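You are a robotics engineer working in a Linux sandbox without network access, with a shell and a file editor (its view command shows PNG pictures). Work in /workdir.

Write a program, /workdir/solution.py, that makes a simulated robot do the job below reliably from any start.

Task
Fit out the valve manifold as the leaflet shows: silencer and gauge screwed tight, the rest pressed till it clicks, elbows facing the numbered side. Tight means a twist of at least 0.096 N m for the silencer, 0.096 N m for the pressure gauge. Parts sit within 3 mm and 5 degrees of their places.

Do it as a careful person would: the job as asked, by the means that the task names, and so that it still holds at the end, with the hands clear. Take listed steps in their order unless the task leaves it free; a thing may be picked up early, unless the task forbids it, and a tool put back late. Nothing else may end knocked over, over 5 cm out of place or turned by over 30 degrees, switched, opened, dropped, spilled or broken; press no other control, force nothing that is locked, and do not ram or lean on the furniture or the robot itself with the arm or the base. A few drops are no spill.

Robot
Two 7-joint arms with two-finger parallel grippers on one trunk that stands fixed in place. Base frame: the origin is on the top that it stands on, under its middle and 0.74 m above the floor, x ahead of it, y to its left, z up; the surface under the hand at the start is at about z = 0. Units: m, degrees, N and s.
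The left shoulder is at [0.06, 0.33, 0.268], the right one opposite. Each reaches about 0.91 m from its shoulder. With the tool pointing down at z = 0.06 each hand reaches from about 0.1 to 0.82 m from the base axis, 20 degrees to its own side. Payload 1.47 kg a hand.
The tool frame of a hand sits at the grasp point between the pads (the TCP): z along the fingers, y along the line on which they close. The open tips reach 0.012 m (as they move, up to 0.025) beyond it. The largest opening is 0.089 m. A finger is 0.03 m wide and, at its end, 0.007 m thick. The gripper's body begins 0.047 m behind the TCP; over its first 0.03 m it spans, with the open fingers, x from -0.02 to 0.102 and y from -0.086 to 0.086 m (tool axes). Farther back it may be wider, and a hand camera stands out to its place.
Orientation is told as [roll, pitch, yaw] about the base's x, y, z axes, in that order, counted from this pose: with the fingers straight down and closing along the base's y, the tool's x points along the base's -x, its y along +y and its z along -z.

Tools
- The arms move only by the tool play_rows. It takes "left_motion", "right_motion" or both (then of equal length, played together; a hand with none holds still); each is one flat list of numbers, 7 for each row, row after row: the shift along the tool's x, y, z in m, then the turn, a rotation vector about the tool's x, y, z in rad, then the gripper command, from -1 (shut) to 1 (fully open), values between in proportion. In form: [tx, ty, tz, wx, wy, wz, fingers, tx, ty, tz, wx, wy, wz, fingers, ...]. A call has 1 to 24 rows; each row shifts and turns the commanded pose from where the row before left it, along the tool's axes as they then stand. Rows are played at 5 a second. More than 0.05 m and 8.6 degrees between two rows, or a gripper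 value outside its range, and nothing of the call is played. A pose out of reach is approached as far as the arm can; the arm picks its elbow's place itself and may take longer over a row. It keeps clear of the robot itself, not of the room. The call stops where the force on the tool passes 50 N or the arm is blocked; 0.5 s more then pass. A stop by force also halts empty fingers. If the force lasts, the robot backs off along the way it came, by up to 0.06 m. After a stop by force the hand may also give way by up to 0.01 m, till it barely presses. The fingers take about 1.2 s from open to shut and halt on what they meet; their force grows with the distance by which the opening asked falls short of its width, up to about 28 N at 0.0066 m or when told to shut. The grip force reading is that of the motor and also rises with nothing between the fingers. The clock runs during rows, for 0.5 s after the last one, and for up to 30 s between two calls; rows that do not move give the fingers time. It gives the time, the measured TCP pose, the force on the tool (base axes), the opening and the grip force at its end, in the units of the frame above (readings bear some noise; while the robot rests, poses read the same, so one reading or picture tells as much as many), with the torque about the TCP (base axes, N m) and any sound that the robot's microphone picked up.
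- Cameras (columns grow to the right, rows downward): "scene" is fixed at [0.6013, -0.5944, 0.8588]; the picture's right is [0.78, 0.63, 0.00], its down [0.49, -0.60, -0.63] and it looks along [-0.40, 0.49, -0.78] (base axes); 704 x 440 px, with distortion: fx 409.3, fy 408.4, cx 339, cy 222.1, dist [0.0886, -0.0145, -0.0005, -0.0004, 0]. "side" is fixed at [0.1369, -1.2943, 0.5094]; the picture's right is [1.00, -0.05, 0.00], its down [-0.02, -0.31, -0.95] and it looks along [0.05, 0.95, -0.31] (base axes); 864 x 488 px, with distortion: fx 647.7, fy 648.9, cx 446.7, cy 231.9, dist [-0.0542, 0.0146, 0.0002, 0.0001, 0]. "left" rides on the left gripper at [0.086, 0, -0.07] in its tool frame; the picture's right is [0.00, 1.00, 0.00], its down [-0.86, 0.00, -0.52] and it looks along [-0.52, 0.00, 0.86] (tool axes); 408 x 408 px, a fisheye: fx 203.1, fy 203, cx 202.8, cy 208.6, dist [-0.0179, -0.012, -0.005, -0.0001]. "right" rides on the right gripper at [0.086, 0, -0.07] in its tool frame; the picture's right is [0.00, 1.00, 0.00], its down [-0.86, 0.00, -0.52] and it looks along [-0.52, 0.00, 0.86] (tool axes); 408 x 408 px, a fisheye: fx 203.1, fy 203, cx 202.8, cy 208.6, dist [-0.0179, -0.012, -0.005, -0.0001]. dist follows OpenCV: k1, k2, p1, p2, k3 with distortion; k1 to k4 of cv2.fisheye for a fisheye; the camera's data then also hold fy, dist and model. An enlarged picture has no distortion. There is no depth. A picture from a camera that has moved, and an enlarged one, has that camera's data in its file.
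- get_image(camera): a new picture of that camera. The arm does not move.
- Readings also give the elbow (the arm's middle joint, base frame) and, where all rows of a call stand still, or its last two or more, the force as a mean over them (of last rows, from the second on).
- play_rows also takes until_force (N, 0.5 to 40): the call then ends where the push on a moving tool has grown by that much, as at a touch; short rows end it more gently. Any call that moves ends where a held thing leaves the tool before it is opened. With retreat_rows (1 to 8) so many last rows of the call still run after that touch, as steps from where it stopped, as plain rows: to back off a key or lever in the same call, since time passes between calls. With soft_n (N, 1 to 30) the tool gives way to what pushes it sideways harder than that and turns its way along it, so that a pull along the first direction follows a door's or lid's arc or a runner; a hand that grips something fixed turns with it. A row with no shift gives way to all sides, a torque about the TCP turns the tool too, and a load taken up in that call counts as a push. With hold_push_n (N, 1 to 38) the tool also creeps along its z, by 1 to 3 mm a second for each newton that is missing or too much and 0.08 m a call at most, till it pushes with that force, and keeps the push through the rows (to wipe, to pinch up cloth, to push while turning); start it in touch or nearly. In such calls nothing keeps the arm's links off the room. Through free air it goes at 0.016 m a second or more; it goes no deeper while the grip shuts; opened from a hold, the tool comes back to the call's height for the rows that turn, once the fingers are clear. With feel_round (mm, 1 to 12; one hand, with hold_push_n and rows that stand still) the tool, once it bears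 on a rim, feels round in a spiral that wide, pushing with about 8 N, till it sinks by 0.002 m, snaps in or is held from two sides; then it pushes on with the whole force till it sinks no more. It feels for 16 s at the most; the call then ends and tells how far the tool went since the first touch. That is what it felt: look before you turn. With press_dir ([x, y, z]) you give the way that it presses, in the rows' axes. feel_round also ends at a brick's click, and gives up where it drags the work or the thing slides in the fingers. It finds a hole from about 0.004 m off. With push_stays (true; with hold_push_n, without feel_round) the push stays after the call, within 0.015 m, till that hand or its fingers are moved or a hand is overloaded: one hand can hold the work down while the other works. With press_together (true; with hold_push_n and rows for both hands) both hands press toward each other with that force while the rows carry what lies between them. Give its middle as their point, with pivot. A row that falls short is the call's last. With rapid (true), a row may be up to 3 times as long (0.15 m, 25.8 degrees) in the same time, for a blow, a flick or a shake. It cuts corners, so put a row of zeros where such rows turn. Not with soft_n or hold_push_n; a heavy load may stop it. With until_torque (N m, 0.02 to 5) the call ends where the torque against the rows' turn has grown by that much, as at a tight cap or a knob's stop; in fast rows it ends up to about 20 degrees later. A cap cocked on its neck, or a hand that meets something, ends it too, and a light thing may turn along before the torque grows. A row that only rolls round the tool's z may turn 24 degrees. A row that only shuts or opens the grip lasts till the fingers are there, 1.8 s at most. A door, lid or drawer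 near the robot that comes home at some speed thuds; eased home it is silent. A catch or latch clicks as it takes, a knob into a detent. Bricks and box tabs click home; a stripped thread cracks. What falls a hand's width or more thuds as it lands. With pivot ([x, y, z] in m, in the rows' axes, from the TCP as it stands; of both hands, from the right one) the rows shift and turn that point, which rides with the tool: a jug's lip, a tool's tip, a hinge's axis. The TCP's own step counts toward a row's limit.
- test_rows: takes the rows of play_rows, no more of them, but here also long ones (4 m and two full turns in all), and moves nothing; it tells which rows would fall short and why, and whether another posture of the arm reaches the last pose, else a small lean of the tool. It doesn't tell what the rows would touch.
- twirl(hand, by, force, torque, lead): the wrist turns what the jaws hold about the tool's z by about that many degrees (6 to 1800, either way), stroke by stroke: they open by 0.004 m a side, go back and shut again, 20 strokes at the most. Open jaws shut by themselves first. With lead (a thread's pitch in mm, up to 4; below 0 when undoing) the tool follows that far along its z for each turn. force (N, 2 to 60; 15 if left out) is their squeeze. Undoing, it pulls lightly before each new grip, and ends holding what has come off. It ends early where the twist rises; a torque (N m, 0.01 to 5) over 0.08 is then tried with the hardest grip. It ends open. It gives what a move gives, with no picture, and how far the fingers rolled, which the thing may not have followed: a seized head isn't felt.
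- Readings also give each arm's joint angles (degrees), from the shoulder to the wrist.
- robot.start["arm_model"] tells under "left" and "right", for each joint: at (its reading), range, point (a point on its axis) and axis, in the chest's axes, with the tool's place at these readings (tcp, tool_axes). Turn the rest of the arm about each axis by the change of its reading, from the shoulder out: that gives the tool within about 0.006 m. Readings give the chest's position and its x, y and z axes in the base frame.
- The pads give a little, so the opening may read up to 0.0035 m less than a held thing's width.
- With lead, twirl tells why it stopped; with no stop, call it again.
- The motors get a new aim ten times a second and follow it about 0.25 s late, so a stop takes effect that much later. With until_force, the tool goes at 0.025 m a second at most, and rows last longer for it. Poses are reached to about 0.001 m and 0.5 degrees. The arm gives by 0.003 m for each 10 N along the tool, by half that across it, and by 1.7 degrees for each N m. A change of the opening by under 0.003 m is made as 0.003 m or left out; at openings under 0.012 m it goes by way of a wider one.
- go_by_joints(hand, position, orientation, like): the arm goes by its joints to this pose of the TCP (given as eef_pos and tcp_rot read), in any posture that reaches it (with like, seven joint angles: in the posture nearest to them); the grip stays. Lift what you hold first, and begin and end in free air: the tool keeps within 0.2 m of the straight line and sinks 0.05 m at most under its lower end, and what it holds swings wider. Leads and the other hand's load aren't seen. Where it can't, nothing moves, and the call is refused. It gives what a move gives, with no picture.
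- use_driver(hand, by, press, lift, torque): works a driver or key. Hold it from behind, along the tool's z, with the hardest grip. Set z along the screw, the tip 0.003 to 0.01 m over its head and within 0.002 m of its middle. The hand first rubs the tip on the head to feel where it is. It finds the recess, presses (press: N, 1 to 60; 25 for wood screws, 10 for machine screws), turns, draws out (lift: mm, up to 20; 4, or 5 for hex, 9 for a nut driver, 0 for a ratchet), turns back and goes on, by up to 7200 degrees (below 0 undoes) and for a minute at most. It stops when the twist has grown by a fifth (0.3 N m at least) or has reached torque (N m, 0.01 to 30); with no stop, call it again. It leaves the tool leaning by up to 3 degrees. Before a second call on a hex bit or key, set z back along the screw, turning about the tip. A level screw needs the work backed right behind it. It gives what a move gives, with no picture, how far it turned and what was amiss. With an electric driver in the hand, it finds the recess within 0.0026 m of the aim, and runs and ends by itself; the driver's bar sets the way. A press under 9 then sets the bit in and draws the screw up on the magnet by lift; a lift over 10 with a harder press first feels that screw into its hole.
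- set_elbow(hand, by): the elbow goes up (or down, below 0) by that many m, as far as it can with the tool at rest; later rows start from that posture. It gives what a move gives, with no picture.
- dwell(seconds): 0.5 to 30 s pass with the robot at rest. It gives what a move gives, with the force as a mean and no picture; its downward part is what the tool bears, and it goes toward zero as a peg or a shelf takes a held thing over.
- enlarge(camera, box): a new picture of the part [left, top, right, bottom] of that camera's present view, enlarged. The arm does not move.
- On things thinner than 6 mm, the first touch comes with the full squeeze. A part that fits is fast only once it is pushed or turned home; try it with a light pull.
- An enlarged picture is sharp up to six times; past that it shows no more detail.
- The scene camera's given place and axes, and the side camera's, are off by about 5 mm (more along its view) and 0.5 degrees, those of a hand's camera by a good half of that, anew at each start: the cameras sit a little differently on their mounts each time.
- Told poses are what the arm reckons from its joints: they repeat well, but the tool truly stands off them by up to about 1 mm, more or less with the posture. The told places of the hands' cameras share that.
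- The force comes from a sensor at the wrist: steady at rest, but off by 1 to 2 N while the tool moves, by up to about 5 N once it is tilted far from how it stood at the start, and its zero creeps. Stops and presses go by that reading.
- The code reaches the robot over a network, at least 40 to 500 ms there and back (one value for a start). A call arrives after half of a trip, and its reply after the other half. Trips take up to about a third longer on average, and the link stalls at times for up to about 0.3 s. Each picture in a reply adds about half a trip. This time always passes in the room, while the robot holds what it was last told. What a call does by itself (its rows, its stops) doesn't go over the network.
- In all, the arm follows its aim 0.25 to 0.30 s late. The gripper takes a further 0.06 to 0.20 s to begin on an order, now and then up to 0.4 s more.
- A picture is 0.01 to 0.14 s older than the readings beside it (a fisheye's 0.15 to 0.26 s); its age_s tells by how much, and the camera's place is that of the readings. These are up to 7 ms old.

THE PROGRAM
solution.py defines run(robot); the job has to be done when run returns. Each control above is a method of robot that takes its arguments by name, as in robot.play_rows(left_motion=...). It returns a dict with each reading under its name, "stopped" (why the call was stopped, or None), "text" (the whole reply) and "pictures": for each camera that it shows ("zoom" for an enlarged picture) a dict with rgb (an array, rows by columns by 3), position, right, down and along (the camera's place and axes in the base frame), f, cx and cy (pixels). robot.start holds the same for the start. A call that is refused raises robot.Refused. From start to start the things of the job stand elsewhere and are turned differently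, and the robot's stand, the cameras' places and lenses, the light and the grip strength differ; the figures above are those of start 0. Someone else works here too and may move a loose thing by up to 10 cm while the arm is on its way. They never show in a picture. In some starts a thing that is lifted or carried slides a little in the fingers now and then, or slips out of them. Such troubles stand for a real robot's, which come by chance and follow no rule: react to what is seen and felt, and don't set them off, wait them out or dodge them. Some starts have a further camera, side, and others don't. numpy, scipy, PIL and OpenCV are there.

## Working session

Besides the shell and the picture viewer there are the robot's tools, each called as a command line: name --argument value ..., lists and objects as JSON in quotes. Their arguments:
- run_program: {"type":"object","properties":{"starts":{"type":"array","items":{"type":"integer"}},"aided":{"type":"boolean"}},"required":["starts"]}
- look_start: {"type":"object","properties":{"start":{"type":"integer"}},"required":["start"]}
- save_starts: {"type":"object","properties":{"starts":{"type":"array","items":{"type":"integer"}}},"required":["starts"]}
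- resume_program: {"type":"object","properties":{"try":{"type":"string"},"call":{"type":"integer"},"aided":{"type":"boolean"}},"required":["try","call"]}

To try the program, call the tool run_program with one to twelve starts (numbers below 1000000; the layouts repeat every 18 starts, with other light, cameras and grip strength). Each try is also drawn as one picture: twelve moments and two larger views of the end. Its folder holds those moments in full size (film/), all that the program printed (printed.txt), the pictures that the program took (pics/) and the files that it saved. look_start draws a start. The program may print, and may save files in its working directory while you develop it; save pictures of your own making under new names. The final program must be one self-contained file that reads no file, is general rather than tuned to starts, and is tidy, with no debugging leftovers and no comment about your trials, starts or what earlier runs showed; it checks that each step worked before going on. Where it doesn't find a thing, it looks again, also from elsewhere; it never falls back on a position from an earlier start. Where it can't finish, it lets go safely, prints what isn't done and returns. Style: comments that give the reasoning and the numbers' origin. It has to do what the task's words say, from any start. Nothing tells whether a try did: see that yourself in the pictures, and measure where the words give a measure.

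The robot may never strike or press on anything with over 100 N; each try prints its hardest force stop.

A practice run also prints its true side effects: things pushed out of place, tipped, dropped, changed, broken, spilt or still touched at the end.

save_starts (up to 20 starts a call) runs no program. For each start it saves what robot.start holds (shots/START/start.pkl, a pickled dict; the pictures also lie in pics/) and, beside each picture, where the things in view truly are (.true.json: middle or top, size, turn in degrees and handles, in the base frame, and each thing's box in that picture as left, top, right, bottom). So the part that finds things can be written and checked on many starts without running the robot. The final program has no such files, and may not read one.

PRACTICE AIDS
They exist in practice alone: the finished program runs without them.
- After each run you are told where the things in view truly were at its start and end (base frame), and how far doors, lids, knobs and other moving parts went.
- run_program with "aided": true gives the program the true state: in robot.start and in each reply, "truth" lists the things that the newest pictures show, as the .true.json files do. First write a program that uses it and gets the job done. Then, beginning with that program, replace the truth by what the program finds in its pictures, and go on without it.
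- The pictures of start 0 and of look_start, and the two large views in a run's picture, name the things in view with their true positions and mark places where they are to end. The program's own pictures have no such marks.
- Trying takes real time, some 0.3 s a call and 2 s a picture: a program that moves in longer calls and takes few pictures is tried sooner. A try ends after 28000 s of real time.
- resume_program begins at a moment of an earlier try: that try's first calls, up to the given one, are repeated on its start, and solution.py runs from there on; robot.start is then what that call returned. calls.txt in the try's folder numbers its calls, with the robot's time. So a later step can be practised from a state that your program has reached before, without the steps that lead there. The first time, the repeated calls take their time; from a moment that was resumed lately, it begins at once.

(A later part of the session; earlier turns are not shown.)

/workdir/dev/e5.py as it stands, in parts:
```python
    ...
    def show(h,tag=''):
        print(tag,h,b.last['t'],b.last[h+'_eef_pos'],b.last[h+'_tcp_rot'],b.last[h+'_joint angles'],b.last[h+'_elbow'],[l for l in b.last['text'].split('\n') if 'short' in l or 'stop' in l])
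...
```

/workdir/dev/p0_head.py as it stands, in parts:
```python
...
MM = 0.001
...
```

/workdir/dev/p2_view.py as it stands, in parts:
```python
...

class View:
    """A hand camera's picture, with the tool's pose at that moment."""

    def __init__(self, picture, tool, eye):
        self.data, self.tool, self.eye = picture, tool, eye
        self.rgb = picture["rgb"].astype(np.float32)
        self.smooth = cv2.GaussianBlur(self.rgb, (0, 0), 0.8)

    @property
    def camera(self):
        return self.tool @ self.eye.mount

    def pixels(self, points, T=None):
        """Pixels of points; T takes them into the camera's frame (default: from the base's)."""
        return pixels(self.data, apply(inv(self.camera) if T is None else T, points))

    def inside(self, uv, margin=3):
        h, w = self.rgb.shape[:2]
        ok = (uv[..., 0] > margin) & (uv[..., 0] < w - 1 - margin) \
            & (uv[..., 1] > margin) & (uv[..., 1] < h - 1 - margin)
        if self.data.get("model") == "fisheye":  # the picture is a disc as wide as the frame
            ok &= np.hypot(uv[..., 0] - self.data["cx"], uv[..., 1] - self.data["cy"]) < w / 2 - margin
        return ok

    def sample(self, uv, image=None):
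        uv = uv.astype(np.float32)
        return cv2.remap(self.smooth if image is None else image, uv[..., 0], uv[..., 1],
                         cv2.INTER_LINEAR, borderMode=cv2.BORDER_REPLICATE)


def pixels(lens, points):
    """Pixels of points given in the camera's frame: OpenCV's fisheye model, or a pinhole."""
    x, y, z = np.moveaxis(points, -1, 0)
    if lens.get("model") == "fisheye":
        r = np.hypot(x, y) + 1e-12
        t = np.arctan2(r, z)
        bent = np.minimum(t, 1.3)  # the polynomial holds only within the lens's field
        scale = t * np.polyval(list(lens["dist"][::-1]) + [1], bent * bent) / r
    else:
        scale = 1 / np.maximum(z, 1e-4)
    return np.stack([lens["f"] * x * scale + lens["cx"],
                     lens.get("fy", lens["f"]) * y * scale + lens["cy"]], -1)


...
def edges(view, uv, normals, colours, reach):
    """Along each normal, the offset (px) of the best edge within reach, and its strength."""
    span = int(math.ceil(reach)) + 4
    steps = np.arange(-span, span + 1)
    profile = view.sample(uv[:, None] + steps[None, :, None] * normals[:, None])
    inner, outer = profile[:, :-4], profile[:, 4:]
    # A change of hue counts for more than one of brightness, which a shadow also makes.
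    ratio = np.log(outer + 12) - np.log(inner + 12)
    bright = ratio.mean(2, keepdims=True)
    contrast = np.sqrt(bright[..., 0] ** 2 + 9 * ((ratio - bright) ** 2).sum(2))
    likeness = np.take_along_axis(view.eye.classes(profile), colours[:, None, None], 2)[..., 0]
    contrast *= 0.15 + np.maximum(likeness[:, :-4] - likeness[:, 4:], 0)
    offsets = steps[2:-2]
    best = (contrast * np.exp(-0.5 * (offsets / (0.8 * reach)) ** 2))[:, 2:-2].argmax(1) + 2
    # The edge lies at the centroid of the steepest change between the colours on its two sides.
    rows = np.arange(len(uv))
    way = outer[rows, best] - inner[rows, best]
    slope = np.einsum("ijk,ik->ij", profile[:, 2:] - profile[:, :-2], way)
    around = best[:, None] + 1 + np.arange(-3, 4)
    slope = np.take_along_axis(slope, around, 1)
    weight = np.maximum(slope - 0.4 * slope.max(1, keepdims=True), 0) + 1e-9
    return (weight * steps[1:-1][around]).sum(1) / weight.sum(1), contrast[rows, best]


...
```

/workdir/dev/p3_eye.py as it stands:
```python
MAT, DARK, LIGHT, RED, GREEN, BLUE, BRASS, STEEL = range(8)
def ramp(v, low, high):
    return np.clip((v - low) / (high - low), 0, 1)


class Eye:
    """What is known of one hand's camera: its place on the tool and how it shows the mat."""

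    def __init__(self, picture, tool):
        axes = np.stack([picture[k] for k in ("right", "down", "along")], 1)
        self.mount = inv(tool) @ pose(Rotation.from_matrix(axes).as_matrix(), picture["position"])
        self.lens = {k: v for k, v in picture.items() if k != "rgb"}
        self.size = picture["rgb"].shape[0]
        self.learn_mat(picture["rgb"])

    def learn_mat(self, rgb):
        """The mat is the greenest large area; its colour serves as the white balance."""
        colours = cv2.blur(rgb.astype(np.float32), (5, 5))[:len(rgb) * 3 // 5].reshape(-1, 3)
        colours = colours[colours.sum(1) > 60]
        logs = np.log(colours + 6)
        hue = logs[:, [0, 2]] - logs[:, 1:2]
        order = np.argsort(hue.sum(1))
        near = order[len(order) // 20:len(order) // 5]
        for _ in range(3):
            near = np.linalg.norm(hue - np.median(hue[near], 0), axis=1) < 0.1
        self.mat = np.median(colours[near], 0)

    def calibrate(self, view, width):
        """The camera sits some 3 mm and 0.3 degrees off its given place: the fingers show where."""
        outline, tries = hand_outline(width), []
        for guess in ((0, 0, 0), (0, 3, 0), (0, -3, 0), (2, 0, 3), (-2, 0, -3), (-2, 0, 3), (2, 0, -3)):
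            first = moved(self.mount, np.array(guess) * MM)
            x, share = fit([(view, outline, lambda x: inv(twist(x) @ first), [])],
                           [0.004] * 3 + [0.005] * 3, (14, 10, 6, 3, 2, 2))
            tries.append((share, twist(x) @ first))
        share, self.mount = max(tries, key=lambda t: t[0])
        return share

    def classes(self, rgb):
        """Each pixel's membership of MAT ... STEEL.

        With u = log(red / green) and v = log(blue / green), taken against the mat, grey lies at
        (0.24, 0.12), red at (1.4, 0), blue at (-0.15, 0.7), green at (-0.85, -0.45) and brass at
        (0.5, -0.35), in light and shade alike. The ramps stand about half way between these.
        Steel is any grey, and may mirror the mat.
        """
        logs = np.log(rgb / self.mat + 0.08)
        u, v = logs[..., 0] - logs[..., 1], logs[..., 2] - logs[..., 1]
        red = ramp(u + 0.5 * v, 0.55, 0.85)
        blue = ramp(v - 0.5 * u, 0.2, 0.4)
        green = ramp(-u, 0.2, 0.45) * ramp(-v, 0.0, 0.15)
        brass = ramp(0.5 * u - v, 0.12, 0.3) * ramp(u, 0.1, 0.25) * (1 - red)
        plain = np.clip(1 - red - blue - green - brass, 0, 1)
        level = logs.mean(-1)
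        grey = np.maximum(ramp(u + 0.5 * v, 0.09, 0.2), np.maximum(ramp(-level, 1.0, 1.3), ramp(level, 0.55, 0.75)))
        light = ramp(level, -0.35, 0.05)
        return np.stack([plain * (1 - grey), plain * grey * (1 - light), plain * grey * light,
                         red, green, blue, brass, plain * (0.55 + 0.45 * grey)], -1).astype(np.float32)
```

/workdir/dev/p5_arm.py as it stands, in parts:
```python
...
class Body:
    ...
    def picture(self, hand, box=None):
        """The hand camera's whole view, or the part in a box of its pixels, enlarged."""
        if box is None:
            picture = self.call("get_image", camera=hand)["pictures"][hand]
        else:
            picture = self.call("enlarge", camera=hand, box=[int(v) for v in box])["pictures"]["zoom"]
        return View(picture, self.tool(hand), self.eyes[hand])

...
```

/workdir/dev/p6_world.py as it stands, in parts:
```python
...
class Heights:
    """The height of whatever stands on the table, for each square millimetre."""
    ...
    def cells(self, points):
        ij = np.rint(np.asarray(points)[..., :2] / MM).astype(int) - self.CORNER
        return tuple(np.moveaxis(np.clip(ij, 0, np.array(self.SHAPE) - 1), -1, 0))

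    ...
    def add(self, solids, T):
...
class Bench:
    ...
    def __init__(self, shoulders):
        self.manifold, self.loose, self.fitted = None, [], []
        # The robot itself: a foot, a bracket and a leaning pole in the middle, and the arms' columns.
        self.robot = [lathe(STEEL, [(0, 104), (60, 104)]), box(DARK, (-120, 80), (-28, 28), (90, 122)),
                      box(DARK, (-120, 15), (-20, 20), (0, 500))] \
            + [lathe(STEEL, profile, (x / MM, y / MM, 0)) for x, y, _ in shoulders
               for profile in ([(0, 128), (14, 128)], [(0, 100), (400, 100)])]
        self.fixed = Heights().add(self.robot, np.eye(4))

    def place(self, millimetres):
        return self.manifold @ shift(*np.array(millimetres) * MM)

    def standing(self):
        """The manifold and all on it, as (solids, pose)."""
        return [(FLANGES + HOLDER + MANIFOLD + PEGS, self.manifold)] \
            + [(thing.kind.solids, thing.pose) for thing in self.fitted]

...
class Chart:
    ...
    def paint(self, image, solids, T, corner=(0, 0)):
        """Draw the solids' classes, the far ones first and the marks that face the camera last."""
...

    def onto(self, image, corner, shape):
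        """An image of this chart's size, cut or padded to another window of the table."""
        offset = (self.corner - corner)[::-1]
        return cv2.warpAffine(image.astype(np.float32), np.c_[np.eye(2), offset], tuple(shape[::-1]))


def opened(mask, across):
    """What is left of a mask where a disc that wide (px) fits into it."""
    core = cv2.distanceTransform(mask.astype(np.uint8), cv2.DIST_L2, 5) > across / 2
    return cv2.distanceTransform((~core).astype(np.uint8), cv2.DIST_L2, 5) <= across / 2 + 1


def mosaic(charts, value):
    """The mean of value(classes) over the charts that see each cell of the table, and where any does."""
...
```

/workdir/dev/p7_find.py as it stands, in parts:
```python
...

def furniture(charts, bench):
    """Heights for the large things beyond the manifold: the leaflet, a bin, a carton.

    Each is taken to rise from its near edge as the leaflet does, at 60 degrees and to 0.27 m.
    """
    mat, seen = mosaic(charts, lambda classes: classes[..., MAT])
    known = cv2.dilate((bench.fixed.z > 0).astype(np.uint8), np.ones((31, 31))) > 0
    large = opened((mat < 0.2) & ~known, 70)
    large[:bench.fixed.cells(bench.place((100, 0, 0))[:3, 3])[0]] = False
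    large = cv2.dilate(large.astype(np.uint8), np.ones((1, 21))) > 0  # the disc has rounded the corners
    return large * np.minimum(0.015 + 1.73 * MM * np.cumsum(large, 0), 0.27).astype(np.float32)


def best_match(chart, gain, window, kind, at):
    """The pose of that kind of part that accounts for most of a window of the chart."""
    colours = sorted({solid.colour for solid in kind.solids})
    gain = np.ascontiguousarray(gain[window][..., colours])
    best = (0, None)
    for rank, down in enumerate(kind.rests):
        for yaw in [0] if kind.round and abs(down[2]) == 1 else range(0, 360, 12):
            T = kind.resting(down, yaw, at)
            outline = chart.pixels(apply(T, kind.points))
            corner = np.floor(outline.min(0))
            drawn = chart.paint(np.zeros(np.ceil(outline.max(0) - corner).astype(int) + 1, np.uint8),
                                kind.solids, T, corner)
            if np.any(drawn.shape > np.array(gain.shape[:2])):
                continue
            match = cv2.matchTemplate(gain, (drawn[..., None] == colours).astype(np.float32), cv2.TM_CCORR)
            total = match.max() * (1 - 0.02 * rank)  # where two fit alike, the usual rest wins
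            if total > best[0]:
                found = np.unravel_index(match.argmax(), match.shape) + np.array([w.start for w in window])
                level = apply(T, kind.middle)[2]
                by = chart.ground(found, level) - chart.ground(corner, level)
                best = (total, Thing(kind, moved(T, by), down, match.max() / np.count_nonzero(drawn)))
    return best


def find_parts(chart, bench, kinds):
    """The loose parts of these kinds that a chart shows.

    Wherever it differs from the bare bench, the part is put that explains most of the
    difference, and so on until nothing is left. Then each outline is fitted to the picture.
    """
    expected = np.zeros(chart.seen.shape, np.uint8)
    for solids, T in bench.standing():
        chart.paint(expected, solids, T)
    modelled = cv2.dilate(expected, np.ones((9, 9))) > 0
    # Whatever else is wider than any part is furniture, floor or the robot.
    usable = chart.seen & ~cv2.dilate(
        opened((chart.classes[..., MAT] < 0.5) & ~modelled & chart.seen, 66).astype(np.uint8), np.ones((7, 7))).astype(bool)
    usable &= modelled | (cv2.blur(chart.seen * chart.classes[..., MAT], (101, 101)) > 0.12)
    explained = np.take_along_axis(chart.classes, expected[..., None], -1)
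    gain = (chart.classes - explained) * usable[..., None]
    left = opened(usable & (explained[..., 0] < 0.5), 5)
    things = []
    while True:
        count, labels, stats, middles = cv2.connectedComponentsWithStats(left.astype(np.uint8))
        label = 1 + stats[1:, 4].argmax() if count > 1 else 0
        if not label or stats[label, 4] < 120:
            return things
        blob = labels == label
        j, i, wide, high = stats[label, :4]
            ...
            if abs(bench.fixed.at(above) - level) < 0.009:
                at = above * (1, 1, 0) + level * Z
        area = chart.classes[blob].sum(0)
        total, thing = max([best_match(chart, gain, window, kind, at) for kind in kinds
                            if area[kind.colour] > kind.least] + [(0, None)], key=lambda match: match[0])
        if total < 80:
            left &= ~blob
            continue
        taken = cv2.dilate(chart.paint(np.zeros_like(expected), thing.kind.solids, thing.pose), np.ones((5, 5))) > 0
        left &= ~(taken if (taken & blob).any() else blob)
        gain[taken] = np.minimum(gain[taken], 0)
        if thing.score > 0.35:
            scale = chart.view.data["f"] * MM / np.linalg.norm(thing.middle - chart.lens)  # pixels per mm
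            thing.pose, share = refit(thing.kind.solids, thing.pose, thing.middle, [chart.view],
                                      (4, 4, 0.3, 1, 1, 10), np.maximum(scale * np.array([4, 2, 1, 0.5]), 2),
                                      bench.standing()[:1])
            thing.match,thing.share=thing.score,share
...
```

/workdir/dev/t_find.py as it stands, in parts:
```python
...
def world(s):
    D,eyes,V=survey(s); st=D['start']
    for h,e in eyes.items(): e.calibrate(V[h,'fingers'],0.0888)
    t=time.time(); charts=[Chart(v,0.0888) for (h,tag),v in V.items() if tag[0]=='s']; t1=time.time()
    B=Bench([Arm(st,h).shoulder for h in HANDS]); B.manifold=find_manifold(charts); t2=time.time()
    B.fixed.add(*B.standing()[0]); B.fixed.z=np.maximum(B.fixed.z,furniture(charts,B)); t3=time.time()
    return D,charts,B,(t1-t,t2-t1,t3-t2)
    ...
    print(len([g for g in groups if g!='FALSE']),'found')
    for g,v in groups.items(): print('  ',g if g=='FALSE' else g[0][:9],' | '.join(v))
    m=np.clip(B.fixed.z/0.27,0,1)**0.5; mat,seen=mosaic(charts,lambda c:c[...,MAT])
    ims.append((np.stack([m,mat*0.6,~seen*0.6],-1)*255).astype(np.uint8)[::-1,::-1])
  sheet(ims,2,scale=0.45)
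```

View /tmp/a.png

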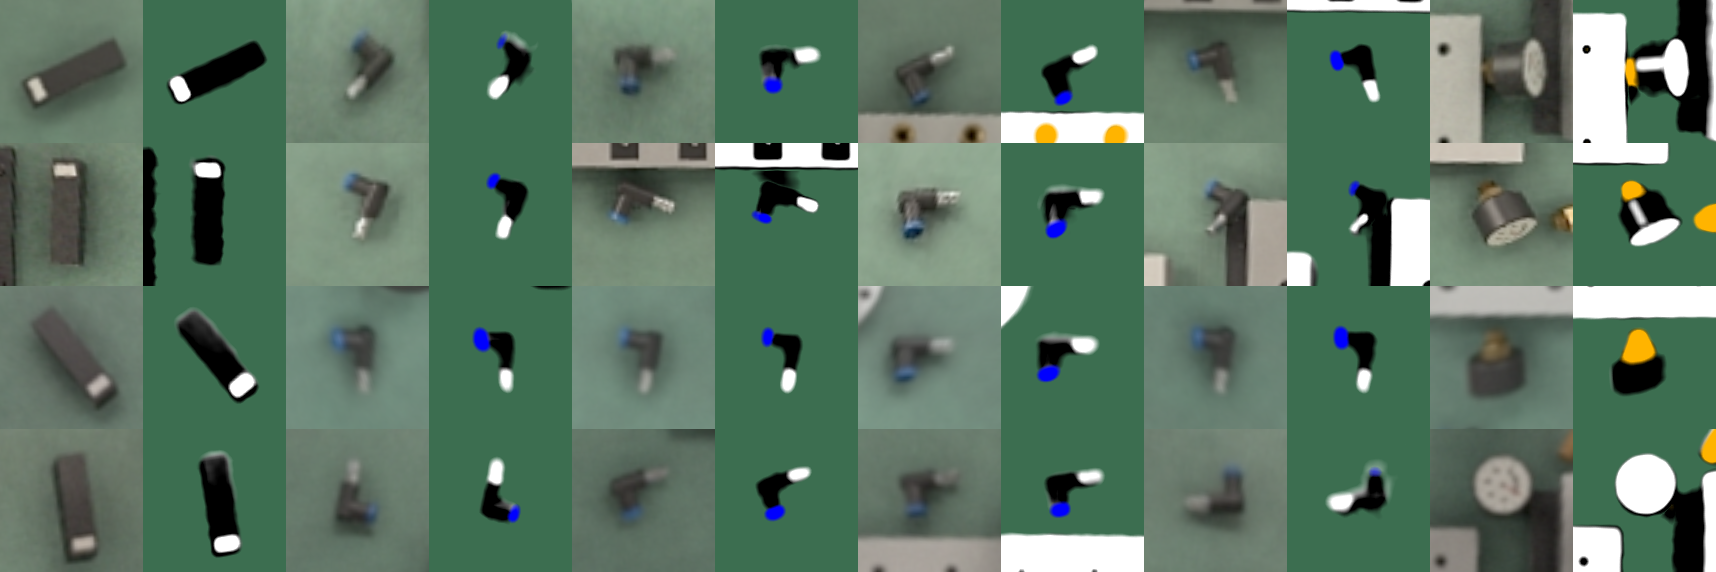

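```bash
cd /workdir; python3 - <<'E'
s=open('dev/p3_eye.py').read()
i=s.index("    def classes(self, rgb):")
body=s[i:].rstrip('\n')
s=s[:i].rstrip('\n')+'\n\n\n'
head,rest=s.split('class Eye:')
rest=rest.replace("self.learn_mat(picture[\"rgb\"])","self.mat = None")
j=rest.index("    def learn_mat"); k=rest.index("    def calibrate")
rest=rest[:j]+'''    def learn_mat(self, pictures):
        """The mat is the greenest large area that the pictures show."""
        colours = np.vstack([cv2.blur(rgb.astype(np.float32), (5, 5))[:len(rgb) * 3 // 5:2, ::2].reshape(-1, 3)
                             for rgb in pictures])
        colours = colours[colours.sum(1) > 60]
        order = np.argsort(hue(colours).sum(1))
        self.mat = mat_among(colours, np.median(colours[order[len(order) // 20:len(order) // 5]], 0))

'''+rest[k:]
rest=rest.replace("self.mat = None",'self.learn_mat([picture["rgb"]])')
open('dev/p3_eye.py','w').write('class Eye:'+rest)
v=open('dev/p2_view.py').read()
v=v.replace("class View:",head+'''def hue(rgb):
    logs = np.log(rgb + 6)
    return logs[..., [0, 2]] - logs[..., 1:2]


def mat_among(colours, guess):
    """The mat's colour among these, from a guess at it; the guess itself where little of it shows."""
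    for _ in range(3):
        near = (np.linalg.norm(hue(colours) - hue(guess), axis=1) < 0.1) \\
            & (np.abs(np.log((colours[:, 1] + 6) / guess[1])) < 0.5)
        if near.mean() > 0.08:
            guess = np.median(colours[near], 0)
    return guess


class View:''')
v=v.replace("(0, 0), 0.8)\n","(0, 0), 0.7)\n        self.mat = mat_among(self.smooth[::4, ::4].reshape(-1, 3), eye.mat)  # serves as the white balance\n")
v=v.replace("\n\ndef pixels(lens","\n"+body+"\n\n\ndef pixels(lens").replace("view.eye.classes","view.classes")
v=v.replace("ramp(u + 0.5 * v, 0.09, 0.2)","ramp(u + 0.5 * v, 0.07, 0.18)")
open('dev/p2_view.py','w').write(v)
s=open('dev/p6_world.py').read()
s=s.replace("view.eye.classes","view.classes")
s=s.replace("        self.fixed = Heights().add(self.robot, np.eye(4))\n","        self.fixed = Heights().add(self.robot, np.eye(4))\n        self.top = None  # the cells of the table where a part can lie\n")
s=s.replace('''    def onto(self, image, corner, shape):
        """An image of this chart's size, cut or padded to another window of the table."""
        offset = (self.corner - corner)[::-1]
        return cv2.warpAffine(image.astype(np.float32), np.c_[np.eye(2), offset], tuple(shape[::-1]))
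''','')
s=s.replace('''def opened(''','''def reframe(image, corner, new_corner, new_shape):
    """An image of the table, cut or padded to another window."""
    return cv2.warpAffine(image.astype(np.float32), np.c_[np.eye(2), (corner - new_corner)[::-1]], new_shape[::-1])


def grown(mask, by):
    """A mask widened by so many pixels."""
    return cv2.distanceTransform((~mask).astype(np.uint8), cv2.DIST_L2, 5) <= by


def opened(''')
i=s.index('    core = cv2.distanceTransform(mask'); 
s=s[:i]+'''    return grown(~grown(~mask, across / 2), across / 2 + 1)


'''
open('dev/p6_world.py','w').write(s)
s=open('dev/p7_find.py').read()
i=s.index("def furniture"); j=s.index("def best_match")
s=s[:i]+'''def lay_out(bench, charts):
    """Enter the manifold, the extent of the mat and the large things on it: leaflet, bin and carton.

    Each of those is taken to rise from its near edge as the leaflet does, at 60 degrees and to 0.27 m.
    """
    bench.fixed.add(*bench.standing()[0])
    mat = np.max([reframe(chart.seen * chart.classes[..., MAT], chart.corner, Heights.CORNER, Heights.SHAPE)
                  for chart in charts], 0)
    mat = opened(mat > 0.5, 25)  # the leaflet's green print is narrower
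    _, labels, stats, _ = cv2.connectedComponentsWithStats(mat.astype(np.uint8))
    table = np.zeros(Heights.SHAPE, np.uint8)
    outline = cv2.findNonZero((labels == 1 + stats[1:, 4].argmax()).astype(np.uint8))
    cv2.fillConvexPoly(table, cv2.convexHull(outline), 1)
    large = opened(~mat & ~grown(bench.fixed.z > 0, 25), 90)  # wider than a few parts side by side
    large[:bench.fixed.cells(bench.place((100, 0, 0))[:3, 3])[0]] = False
    large = grown(large, 20) & ~mat & (table > 0)  # the disc had rounded the corners
    rise = np.minimum(0.015 + 1.73 * MM * np.cumsum(large, 0), 0.27)
    bench.fixed.z = np.maximum(bench.fixed.z, (np.cumsum(large, 0) > 0) * rise).astype(np.float32)
    bench.top = (table > 0) & ~grown(np.cumsum(large, 0) > 0, 4)


'''+s[j:]
i=s.index("    modelled = cv2.dilate"); j=s.index("    left = opened(")
s=s[:i]+'''    usable = chart.seen & (reframe(bench.top, Heights.CORNER, chart.corner, chart.seen.shape) > 0) \\
        & ~grown(chart.paint(np.zeros_like(expected), bench.robot, np.eye(4)) > 0, 5) \\
        & ~opened((chart.classes[..., MAT] < 0.5) & ~grown(expected > 0, 4) & chart.seen, 80)  # an arm in view
    explained = np.take_along_axis(chart.classes, expected[..., None], -1)
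    # Blur eats into a part's edges, so a pixel that fails to match counts less than one that does.
    gain = (chart.classes - explained) * usable[..., None]
    gain[gain < 0] *= 0.6
'''+s[j:]
s=s.replace("taken = cv2.dilate(chart.paint(np.zeros_like(expected), thing.kind.solids, thing.pose), np.ones((5, 5))) > 0","taken = grown(chart.paint(np.zeros_like(expected), thing.kind.solids, thing.pose) > 0, 2)")
open('dev/p7_find.py','w').write(s)
s=open('dev/t_find.py').read()
s=s.replace("B.fixed.add(*B.standing()[0]); B.fixed.z=np.maximum(B.fixed.z,furniture(charts,B));","lay_out(B,charts);")
s=s.replace("; mat,seen=mosaic(charts,lambda c:c[...,MAT])","").replace("[m,mat*0.6,~seen*0.6]","[m,B.top*0.6,0*m]")
s=s.replace('''    for g,v in groups.items(): print('  ',g if g=='FALSE' else g[0][:9],' | '.join(v))''','''    print('  ',' '.join('%s:%s'%(g[0].split()[-1][:3] if g[0][0]!='e' else 'elb',max(v,key=lambda a:eval(a.split()[1].replace('/','*')))[2:]) for g,v in sorted(groups.items(),key=str) if g!='FALSE')); print('   FALSE',groups.get('FALSE'))''')
open('dev/t_find.py','w').write(s)
E
python3 dev/t_find.py 46 47 48 50 53 51
```

```text
== 46 [301.1 130.7  31.8] [1.9 0.5 0.6] 21.7
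12 found
   pla:0.68/0.81 1 r0 elb:0.68/0.74 3 r0 elb:0.48/1.00 1 r0 elb:0.57/0.90 2 r0 elb:0.51/0.92 1 r0 sto:0.68/1.00 3 r0 gau:0.55/0.82 2 r2 sil:0.91/0.83 3 r0 val:0.88/1.00 2 r0 val:0.77/0.94 4 r0 val:0.83/1.00 2 r0 val:0.83/0.99 3 r0
   FALSE None
== 47 [ 248.1 -119.2   31.9] [1.6 0.5 0.6] 20.1
12 found
   pla:0.55/0.98 2 r0 elb:0.56/0.90 3 r0 elb:0.57/0.82 3 r0 elb:0.65/0.99 4 r0 elb:0.59/0.82 3 r0 sto:0.83/1.00 4 r0 gau:0.72/0.76 4 r0 sil:0.84/1.00 3 r0 val:0.84/1.00 1 r0 val:0.85/0.97 3 r0 val:0.74/1.00 2 r0 val:0.85/0.97 1 r0
   FALSE ['2 0.51/0.47 blue valve[0.27 0.2 ]', '4 0.45/0.00 silencer[0.62 0.47]']
== 48 [251.4 179.7  31.8] [1.8 0.5 0.5] 21.0
11 found
   pla:0.62/0.98 2 r0 elb:0.44/0.89 2 r0 elb:0.59/0.75 1 r0 elb:0.57/1.00 2 r0 elb:0.61/1.00 1 r0 sto:0.82/1.00 3 r0 sil:0.88/1.00 4 r0 val:0.81/1.00 1 r0 val:0.71/0.97 2 r0 val:0.83/1.00 1 r0 val:0.87/1.00 3 r0
   FALSE ['4 0.50/0.78 red valve[0.11 0.41]']
== 50 [250.7  81.5  31.8] [2.6 0.9 0.6] 19.2
11 found
   pla:0.55/0.92 3 r0 elb:0.52/1.00 2 r0 elb:0.66/0.95 4 r0 elb:0.73/0.72 3 r0 elb:0.56/0.90 3 r0 sto:0.81/1.00 2 r0 gau:0.76/0.77 3 r0 sil:0.94/1.00 3 r0 val:0.85/0.97 2 r0 val:0.85/1.00 1 r0 val:0.82/1.00 1 r0
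   FALSE None
== 53 [251.  178.7  31.8] [1.3 0.3 0.4] 21.7
12 found
   pla:0.63/0.98 1 r0 elb:0.46/0.87 2 r0 elb:0.51/0.89 1 r0 elb:0.64/1.00 2 r0 elb:0.58/1.00 3 r0 sto:0.80/1.00 1 r0 gau:0.64/0.85 1 r1 sil:0.92/1.00 2 r0 val:0.81/1.00 2 r0 val:0.70/0.96 2 r0 val:0.75/0.94 0 r0 val:0.84/1.00 1 r0
   FALSE ['4 0.43/0.00 elbow[0.24 0.58]']
== 51 [ 248.8 -220.    31.6] [1.4 0.3 0.4] 16.9
12 found
   pla:0.60/0.99 1 r0 elb:0.61/0.56 1 r0 elb:0.55/0.58 7 r0 elb:0.54/0.91 2 r0 elb:0.71/0.70 2 r0 sto:0.76/1.00 1 r0 gau:0.70/0.85 2 r1 sil:0.87/1.00 3 r0 val:0.88/1.00 0 r0 val:0.83/1.00 0 r0 val:0.84/1.00 1 r0 val:0.63/0.93 1 r0
   FALSE ['3 0.48/0.00 stopper[ 0.41 -0.17]']
```

View /tmp/a.png

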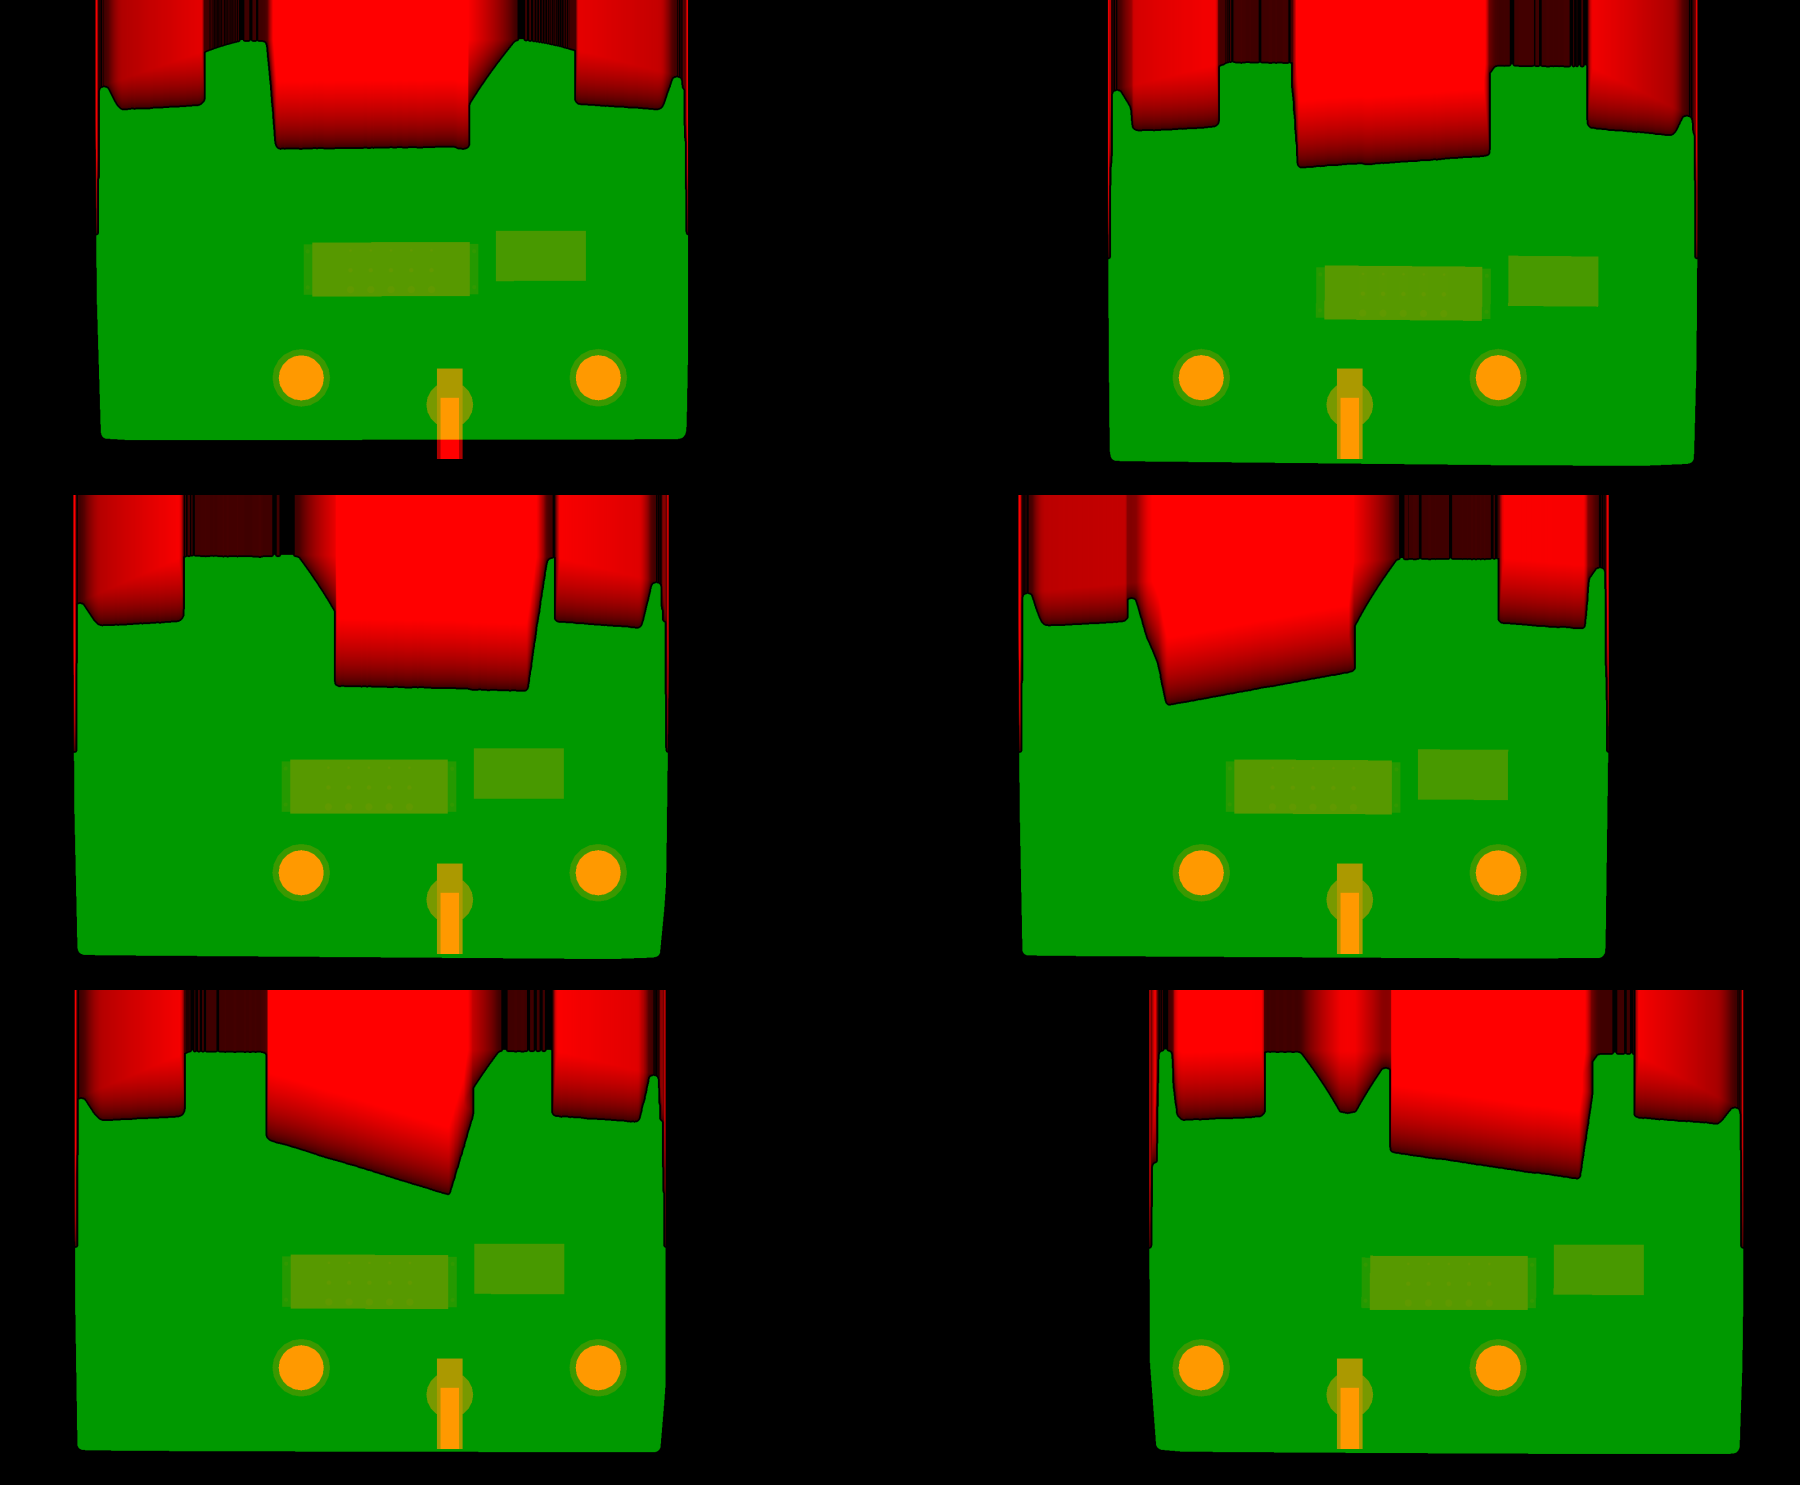

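```bash
cd /workdir; ls -la . dev runs | head -100; wc -l dev/p*.py; cat dev/build.sh dev/lib.py
```

```text
.:
total 52
drwxr-xr-x  7 agent agent  4096 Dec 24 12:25 .
drwxr-xr-x 22 root  root   4096 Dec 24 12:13 ..
drwxr-xr-x  2 agent agent  4096 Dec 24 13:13 dev
drwxr-xr-x  2 agent agent  4096 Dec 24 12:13 pics
drwxr-xr-x 22 agent agent  4096 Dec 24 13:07 runs
drwxr-xr-x 20 agent agent  4096 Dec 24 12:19 shots
-rw-r--r--  1 agent agent 21707 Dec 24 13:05 solution.py
drwxr-xr-x  3 agent agent  4096 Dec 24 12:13 start0

dev:
total 164
drwxr-xr-x 2 agent agent 4096 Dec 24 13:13 .
drwxr-xr-x 7 agent agent 4096 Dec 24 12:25 ..
-rw-r--r-- 1 agent agent 1553 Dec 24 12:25 base.py
-rw-r--r-- 1 agent agent 1006 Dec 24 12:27 base2.py
-rwxr-xr-x 1 agent agent  273 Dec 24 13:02 build.sh
-rw-r--r-- 1 agent agent  866 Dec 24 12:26 cam.py
-rw-r--r-- 1 agent agent 1157 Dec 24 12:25 e1.py
-rw-r--r-- 1 agent agent 1692 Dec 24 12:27 e2.py
-rw-r--r-- 1 agent agent  884 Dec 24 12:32 e3.py
-rw-r--r-- 1 agent agent 1299 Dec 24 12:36 e4.py
-rw-r--r-- 1 agent agent 2179 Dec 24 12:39 e5.py
-rw-r--r-- 1 agent agent 1736 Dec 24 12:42 e6.py
-rw-r--r-- 1 agent agent 1835 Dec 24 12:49 e7.py
-rw-r--r-- 1 agent agent 1431 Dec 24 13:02 e8.py
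-rw-r--r-- 1 agent agent 1643 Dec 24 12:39 kin0.py
-rw-r--r-- 1 agent agent 1481 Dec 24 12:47 lib.py
-rw-r--r-- 1 agent agent  515 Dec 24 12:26 mont.py
-rw-r--r-- 1 agent agent  999 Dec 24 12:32 ortho.py
-rw-r--r-- 1 agent agent 1714 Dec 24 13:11 p0_head.py
-rw-r--r-- 1 agent agent 1571 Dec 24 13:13 p1_shape.py
-rw-r--r-- 1 agent agent 9401 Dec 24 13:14 p2_view.py
-rw-r--r-- 1 agent agent 1591 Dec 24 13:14 p3_eye.py
-rw-r--r-- 1 agent agent 7573 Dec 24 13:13 p4_parts.py
-rw-r--r-- 1 agent agent 6257 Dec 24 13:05 p5_arm.py
-rw-r--r-- 1 agent agent 6134 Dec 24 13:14 p6_world.py
-rw-r--r-- 1 agent agent 7491 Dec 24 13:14 p7_find.py
-rw-r--r-- 1 agent agent 1642 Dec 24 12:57 shapefit.py
-rw-r--r-- 1 agent agent 1866 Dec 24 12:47 t_ba.py
-rw-r--r-- 1 agent agent 1685 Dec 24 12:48 t_ba2.py
-rw-r--r-- 1 agent agent  101 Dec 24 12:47 t_col.py
-rw-r--r-- 1 agent agent  950 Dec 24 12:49 t_fin.py
-rw-r--r-- 1 agent agent 2247 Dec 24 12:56 t_fin2.py
-rw-r--r-- 1 agent agent 2096 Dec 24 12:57 t_fin3.py
-rw-r--r-- 1 agent agent 1959 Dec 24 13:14 t_find.py
-rw-r--r-- 1 agent agent 4075 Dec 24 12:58 t_parts.py

runs:
total 88
drwxr-xr-x 22 agent agent 4096 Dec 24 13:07 .
drwxr-xr-x  7 agent agent 4096 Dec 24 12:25 ..
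drwxr-xr-x  3 agent agent 4096 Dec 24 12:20 002_start1
drwxr-xr-x  4 agent agent 4096 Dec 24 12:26 003_start1
drwxr-xr-x  4 agent agent 4096 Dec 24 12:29 004_start1
drwxr-xr-x  4 agent agent 4096 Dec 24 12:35 005_start1
drwxr-xr-x  4 agent agent 4096 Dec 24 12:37 006_start9
drwxr-xr-x  4 agent agent 4096 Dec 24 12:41 007_start9
drwxr-xr-x  4 agent agent 4096 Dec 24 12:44 008_start20
drwxr-xr-x  4 agent agent 4096 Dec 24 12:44 008_start25
drwxr-xr-x  4 agent agent 4096 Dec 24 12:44 008_start26
drwxr-xr-x  4 agent agent 4096 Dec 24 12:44 008_start27
drwxr-xr-x  4 agent agent 4096 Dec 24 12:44 008_start32
drwxr-xr-x  4 agent agent 4096 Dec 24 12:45 008_start33
drwxr-xr-x  4 agent agent 4096 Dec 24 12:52 009_start45
drwxr-xr-x  4 agent agent 4096 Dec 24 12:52 009_start63
drwxr-xr-x  4 agent agent 4096 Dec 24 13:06 011_start53
drwxr-xr-x  4 agent agent 4096 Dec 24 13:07 012_start46
drwxr-xr-x  4 agent agent 4096 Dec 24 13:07 012_start47
drwxr-xr-x  4 agent agent 4096 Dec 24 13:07 012_start48
drwxr-xr-x  4 agent agent 4096 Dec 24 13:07 012_start50
drwxr-xr-x  4 agent agent 4096 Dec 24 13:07 012_start51
   77 dev/p0_head.py
   34 dev/p1_shape.py
  191 dev/p2_view.py
   30 dev/p3_eye.py
  134 dev/p4_parts.py
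  133 dev/p5_arm.py
  133 dev/p6_world.py
  132 dev/p7_find.py
  864 total
#!/bin/bash
# usage: build.sh [extra dev files]
cd /workdir/dev
cat p[0-9]*.py > ../solution.py
for f in "$@"; do printf '\n\n' >> ../solution.py; cat $f >> ../solution.py; done
python3 -c "import ast;ast.parse(open('/workdir/solution.py').read())" && wc -l ../solution.py
import glob,pickle,sys,time,json
src=''.join(open(f).read() for f in sorted(glob.glob('/workdir/dev/p[0-9]*.py')))
exec(compile(src,'sol','exec'))
def L(f): return pickle.load(open(f,'rb'))
def survey(s,run='*'):
    D=L(glob.glob(f'/workdir/runs/{run}_start{s}/survey.pkl')[-1]); st=D['start']
    eyes={h:Eye(st['pictures'][h],tool_pose(st[h+'_eef_pos'],st[h+'_tcp_rot'])) for h in HANDS}
    V={(v['h'],v['tag']):View(v['pic'],pose(v['pose'][1],v['pose'][0]),eyes[v['h']]) for v in D['views']}
    return D,eyes,V
PAL=np.array([[60,110,80],[0,0,0],[255,255,255],[255,0,0],[0,255,0],[0,0,255],[255,180,0]],np.float32)
def overlay(view,solids,T,screens=(),k=2,im=None,reach=3):
    if im is None: im=cv2.resize(np.clip(255*(view.rgb/255)**0.75,0,255).astype(np.uint8),None,fx=k,fy=k,interpolation=cv2.INTER_CUBIC)
    P,N,C=rims(view,solids,T,screens)
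    if len(P):
        uv=view.pixels(P,T); off,st=edges(view,uv,N,C,reach)
        for a,o,s in zip(uv,off,st):
            cv2.circle(im,tuple(((a+0.5)*k-0.5).round().astype(int).tolist()),1,(255,255,0) if abs(o)<1.5 and s>0.1 else (255,0,255),-1)
    return im
def sheet(ims,cols,f='/tmp/a.png',scale=1):
    h=max(i.shape[0] for i in ims); w=max(i.shape[1] for i in ims); n=-(-len(ims)//cols)
    W=np.zeros((h*n,w*cols,3),np.uint8)
    for k,i in enumerate(ims): W[k//cols*h:k//cols*h+i.shape[0],k%cols*w:k%cols*w+i.shape[1]]=i
    cv2.imwrite(f,cv2.resize(W,None,fx=scale,fy=scale,interpolation=cv2.INTER_AREA)[...,::-1])
```

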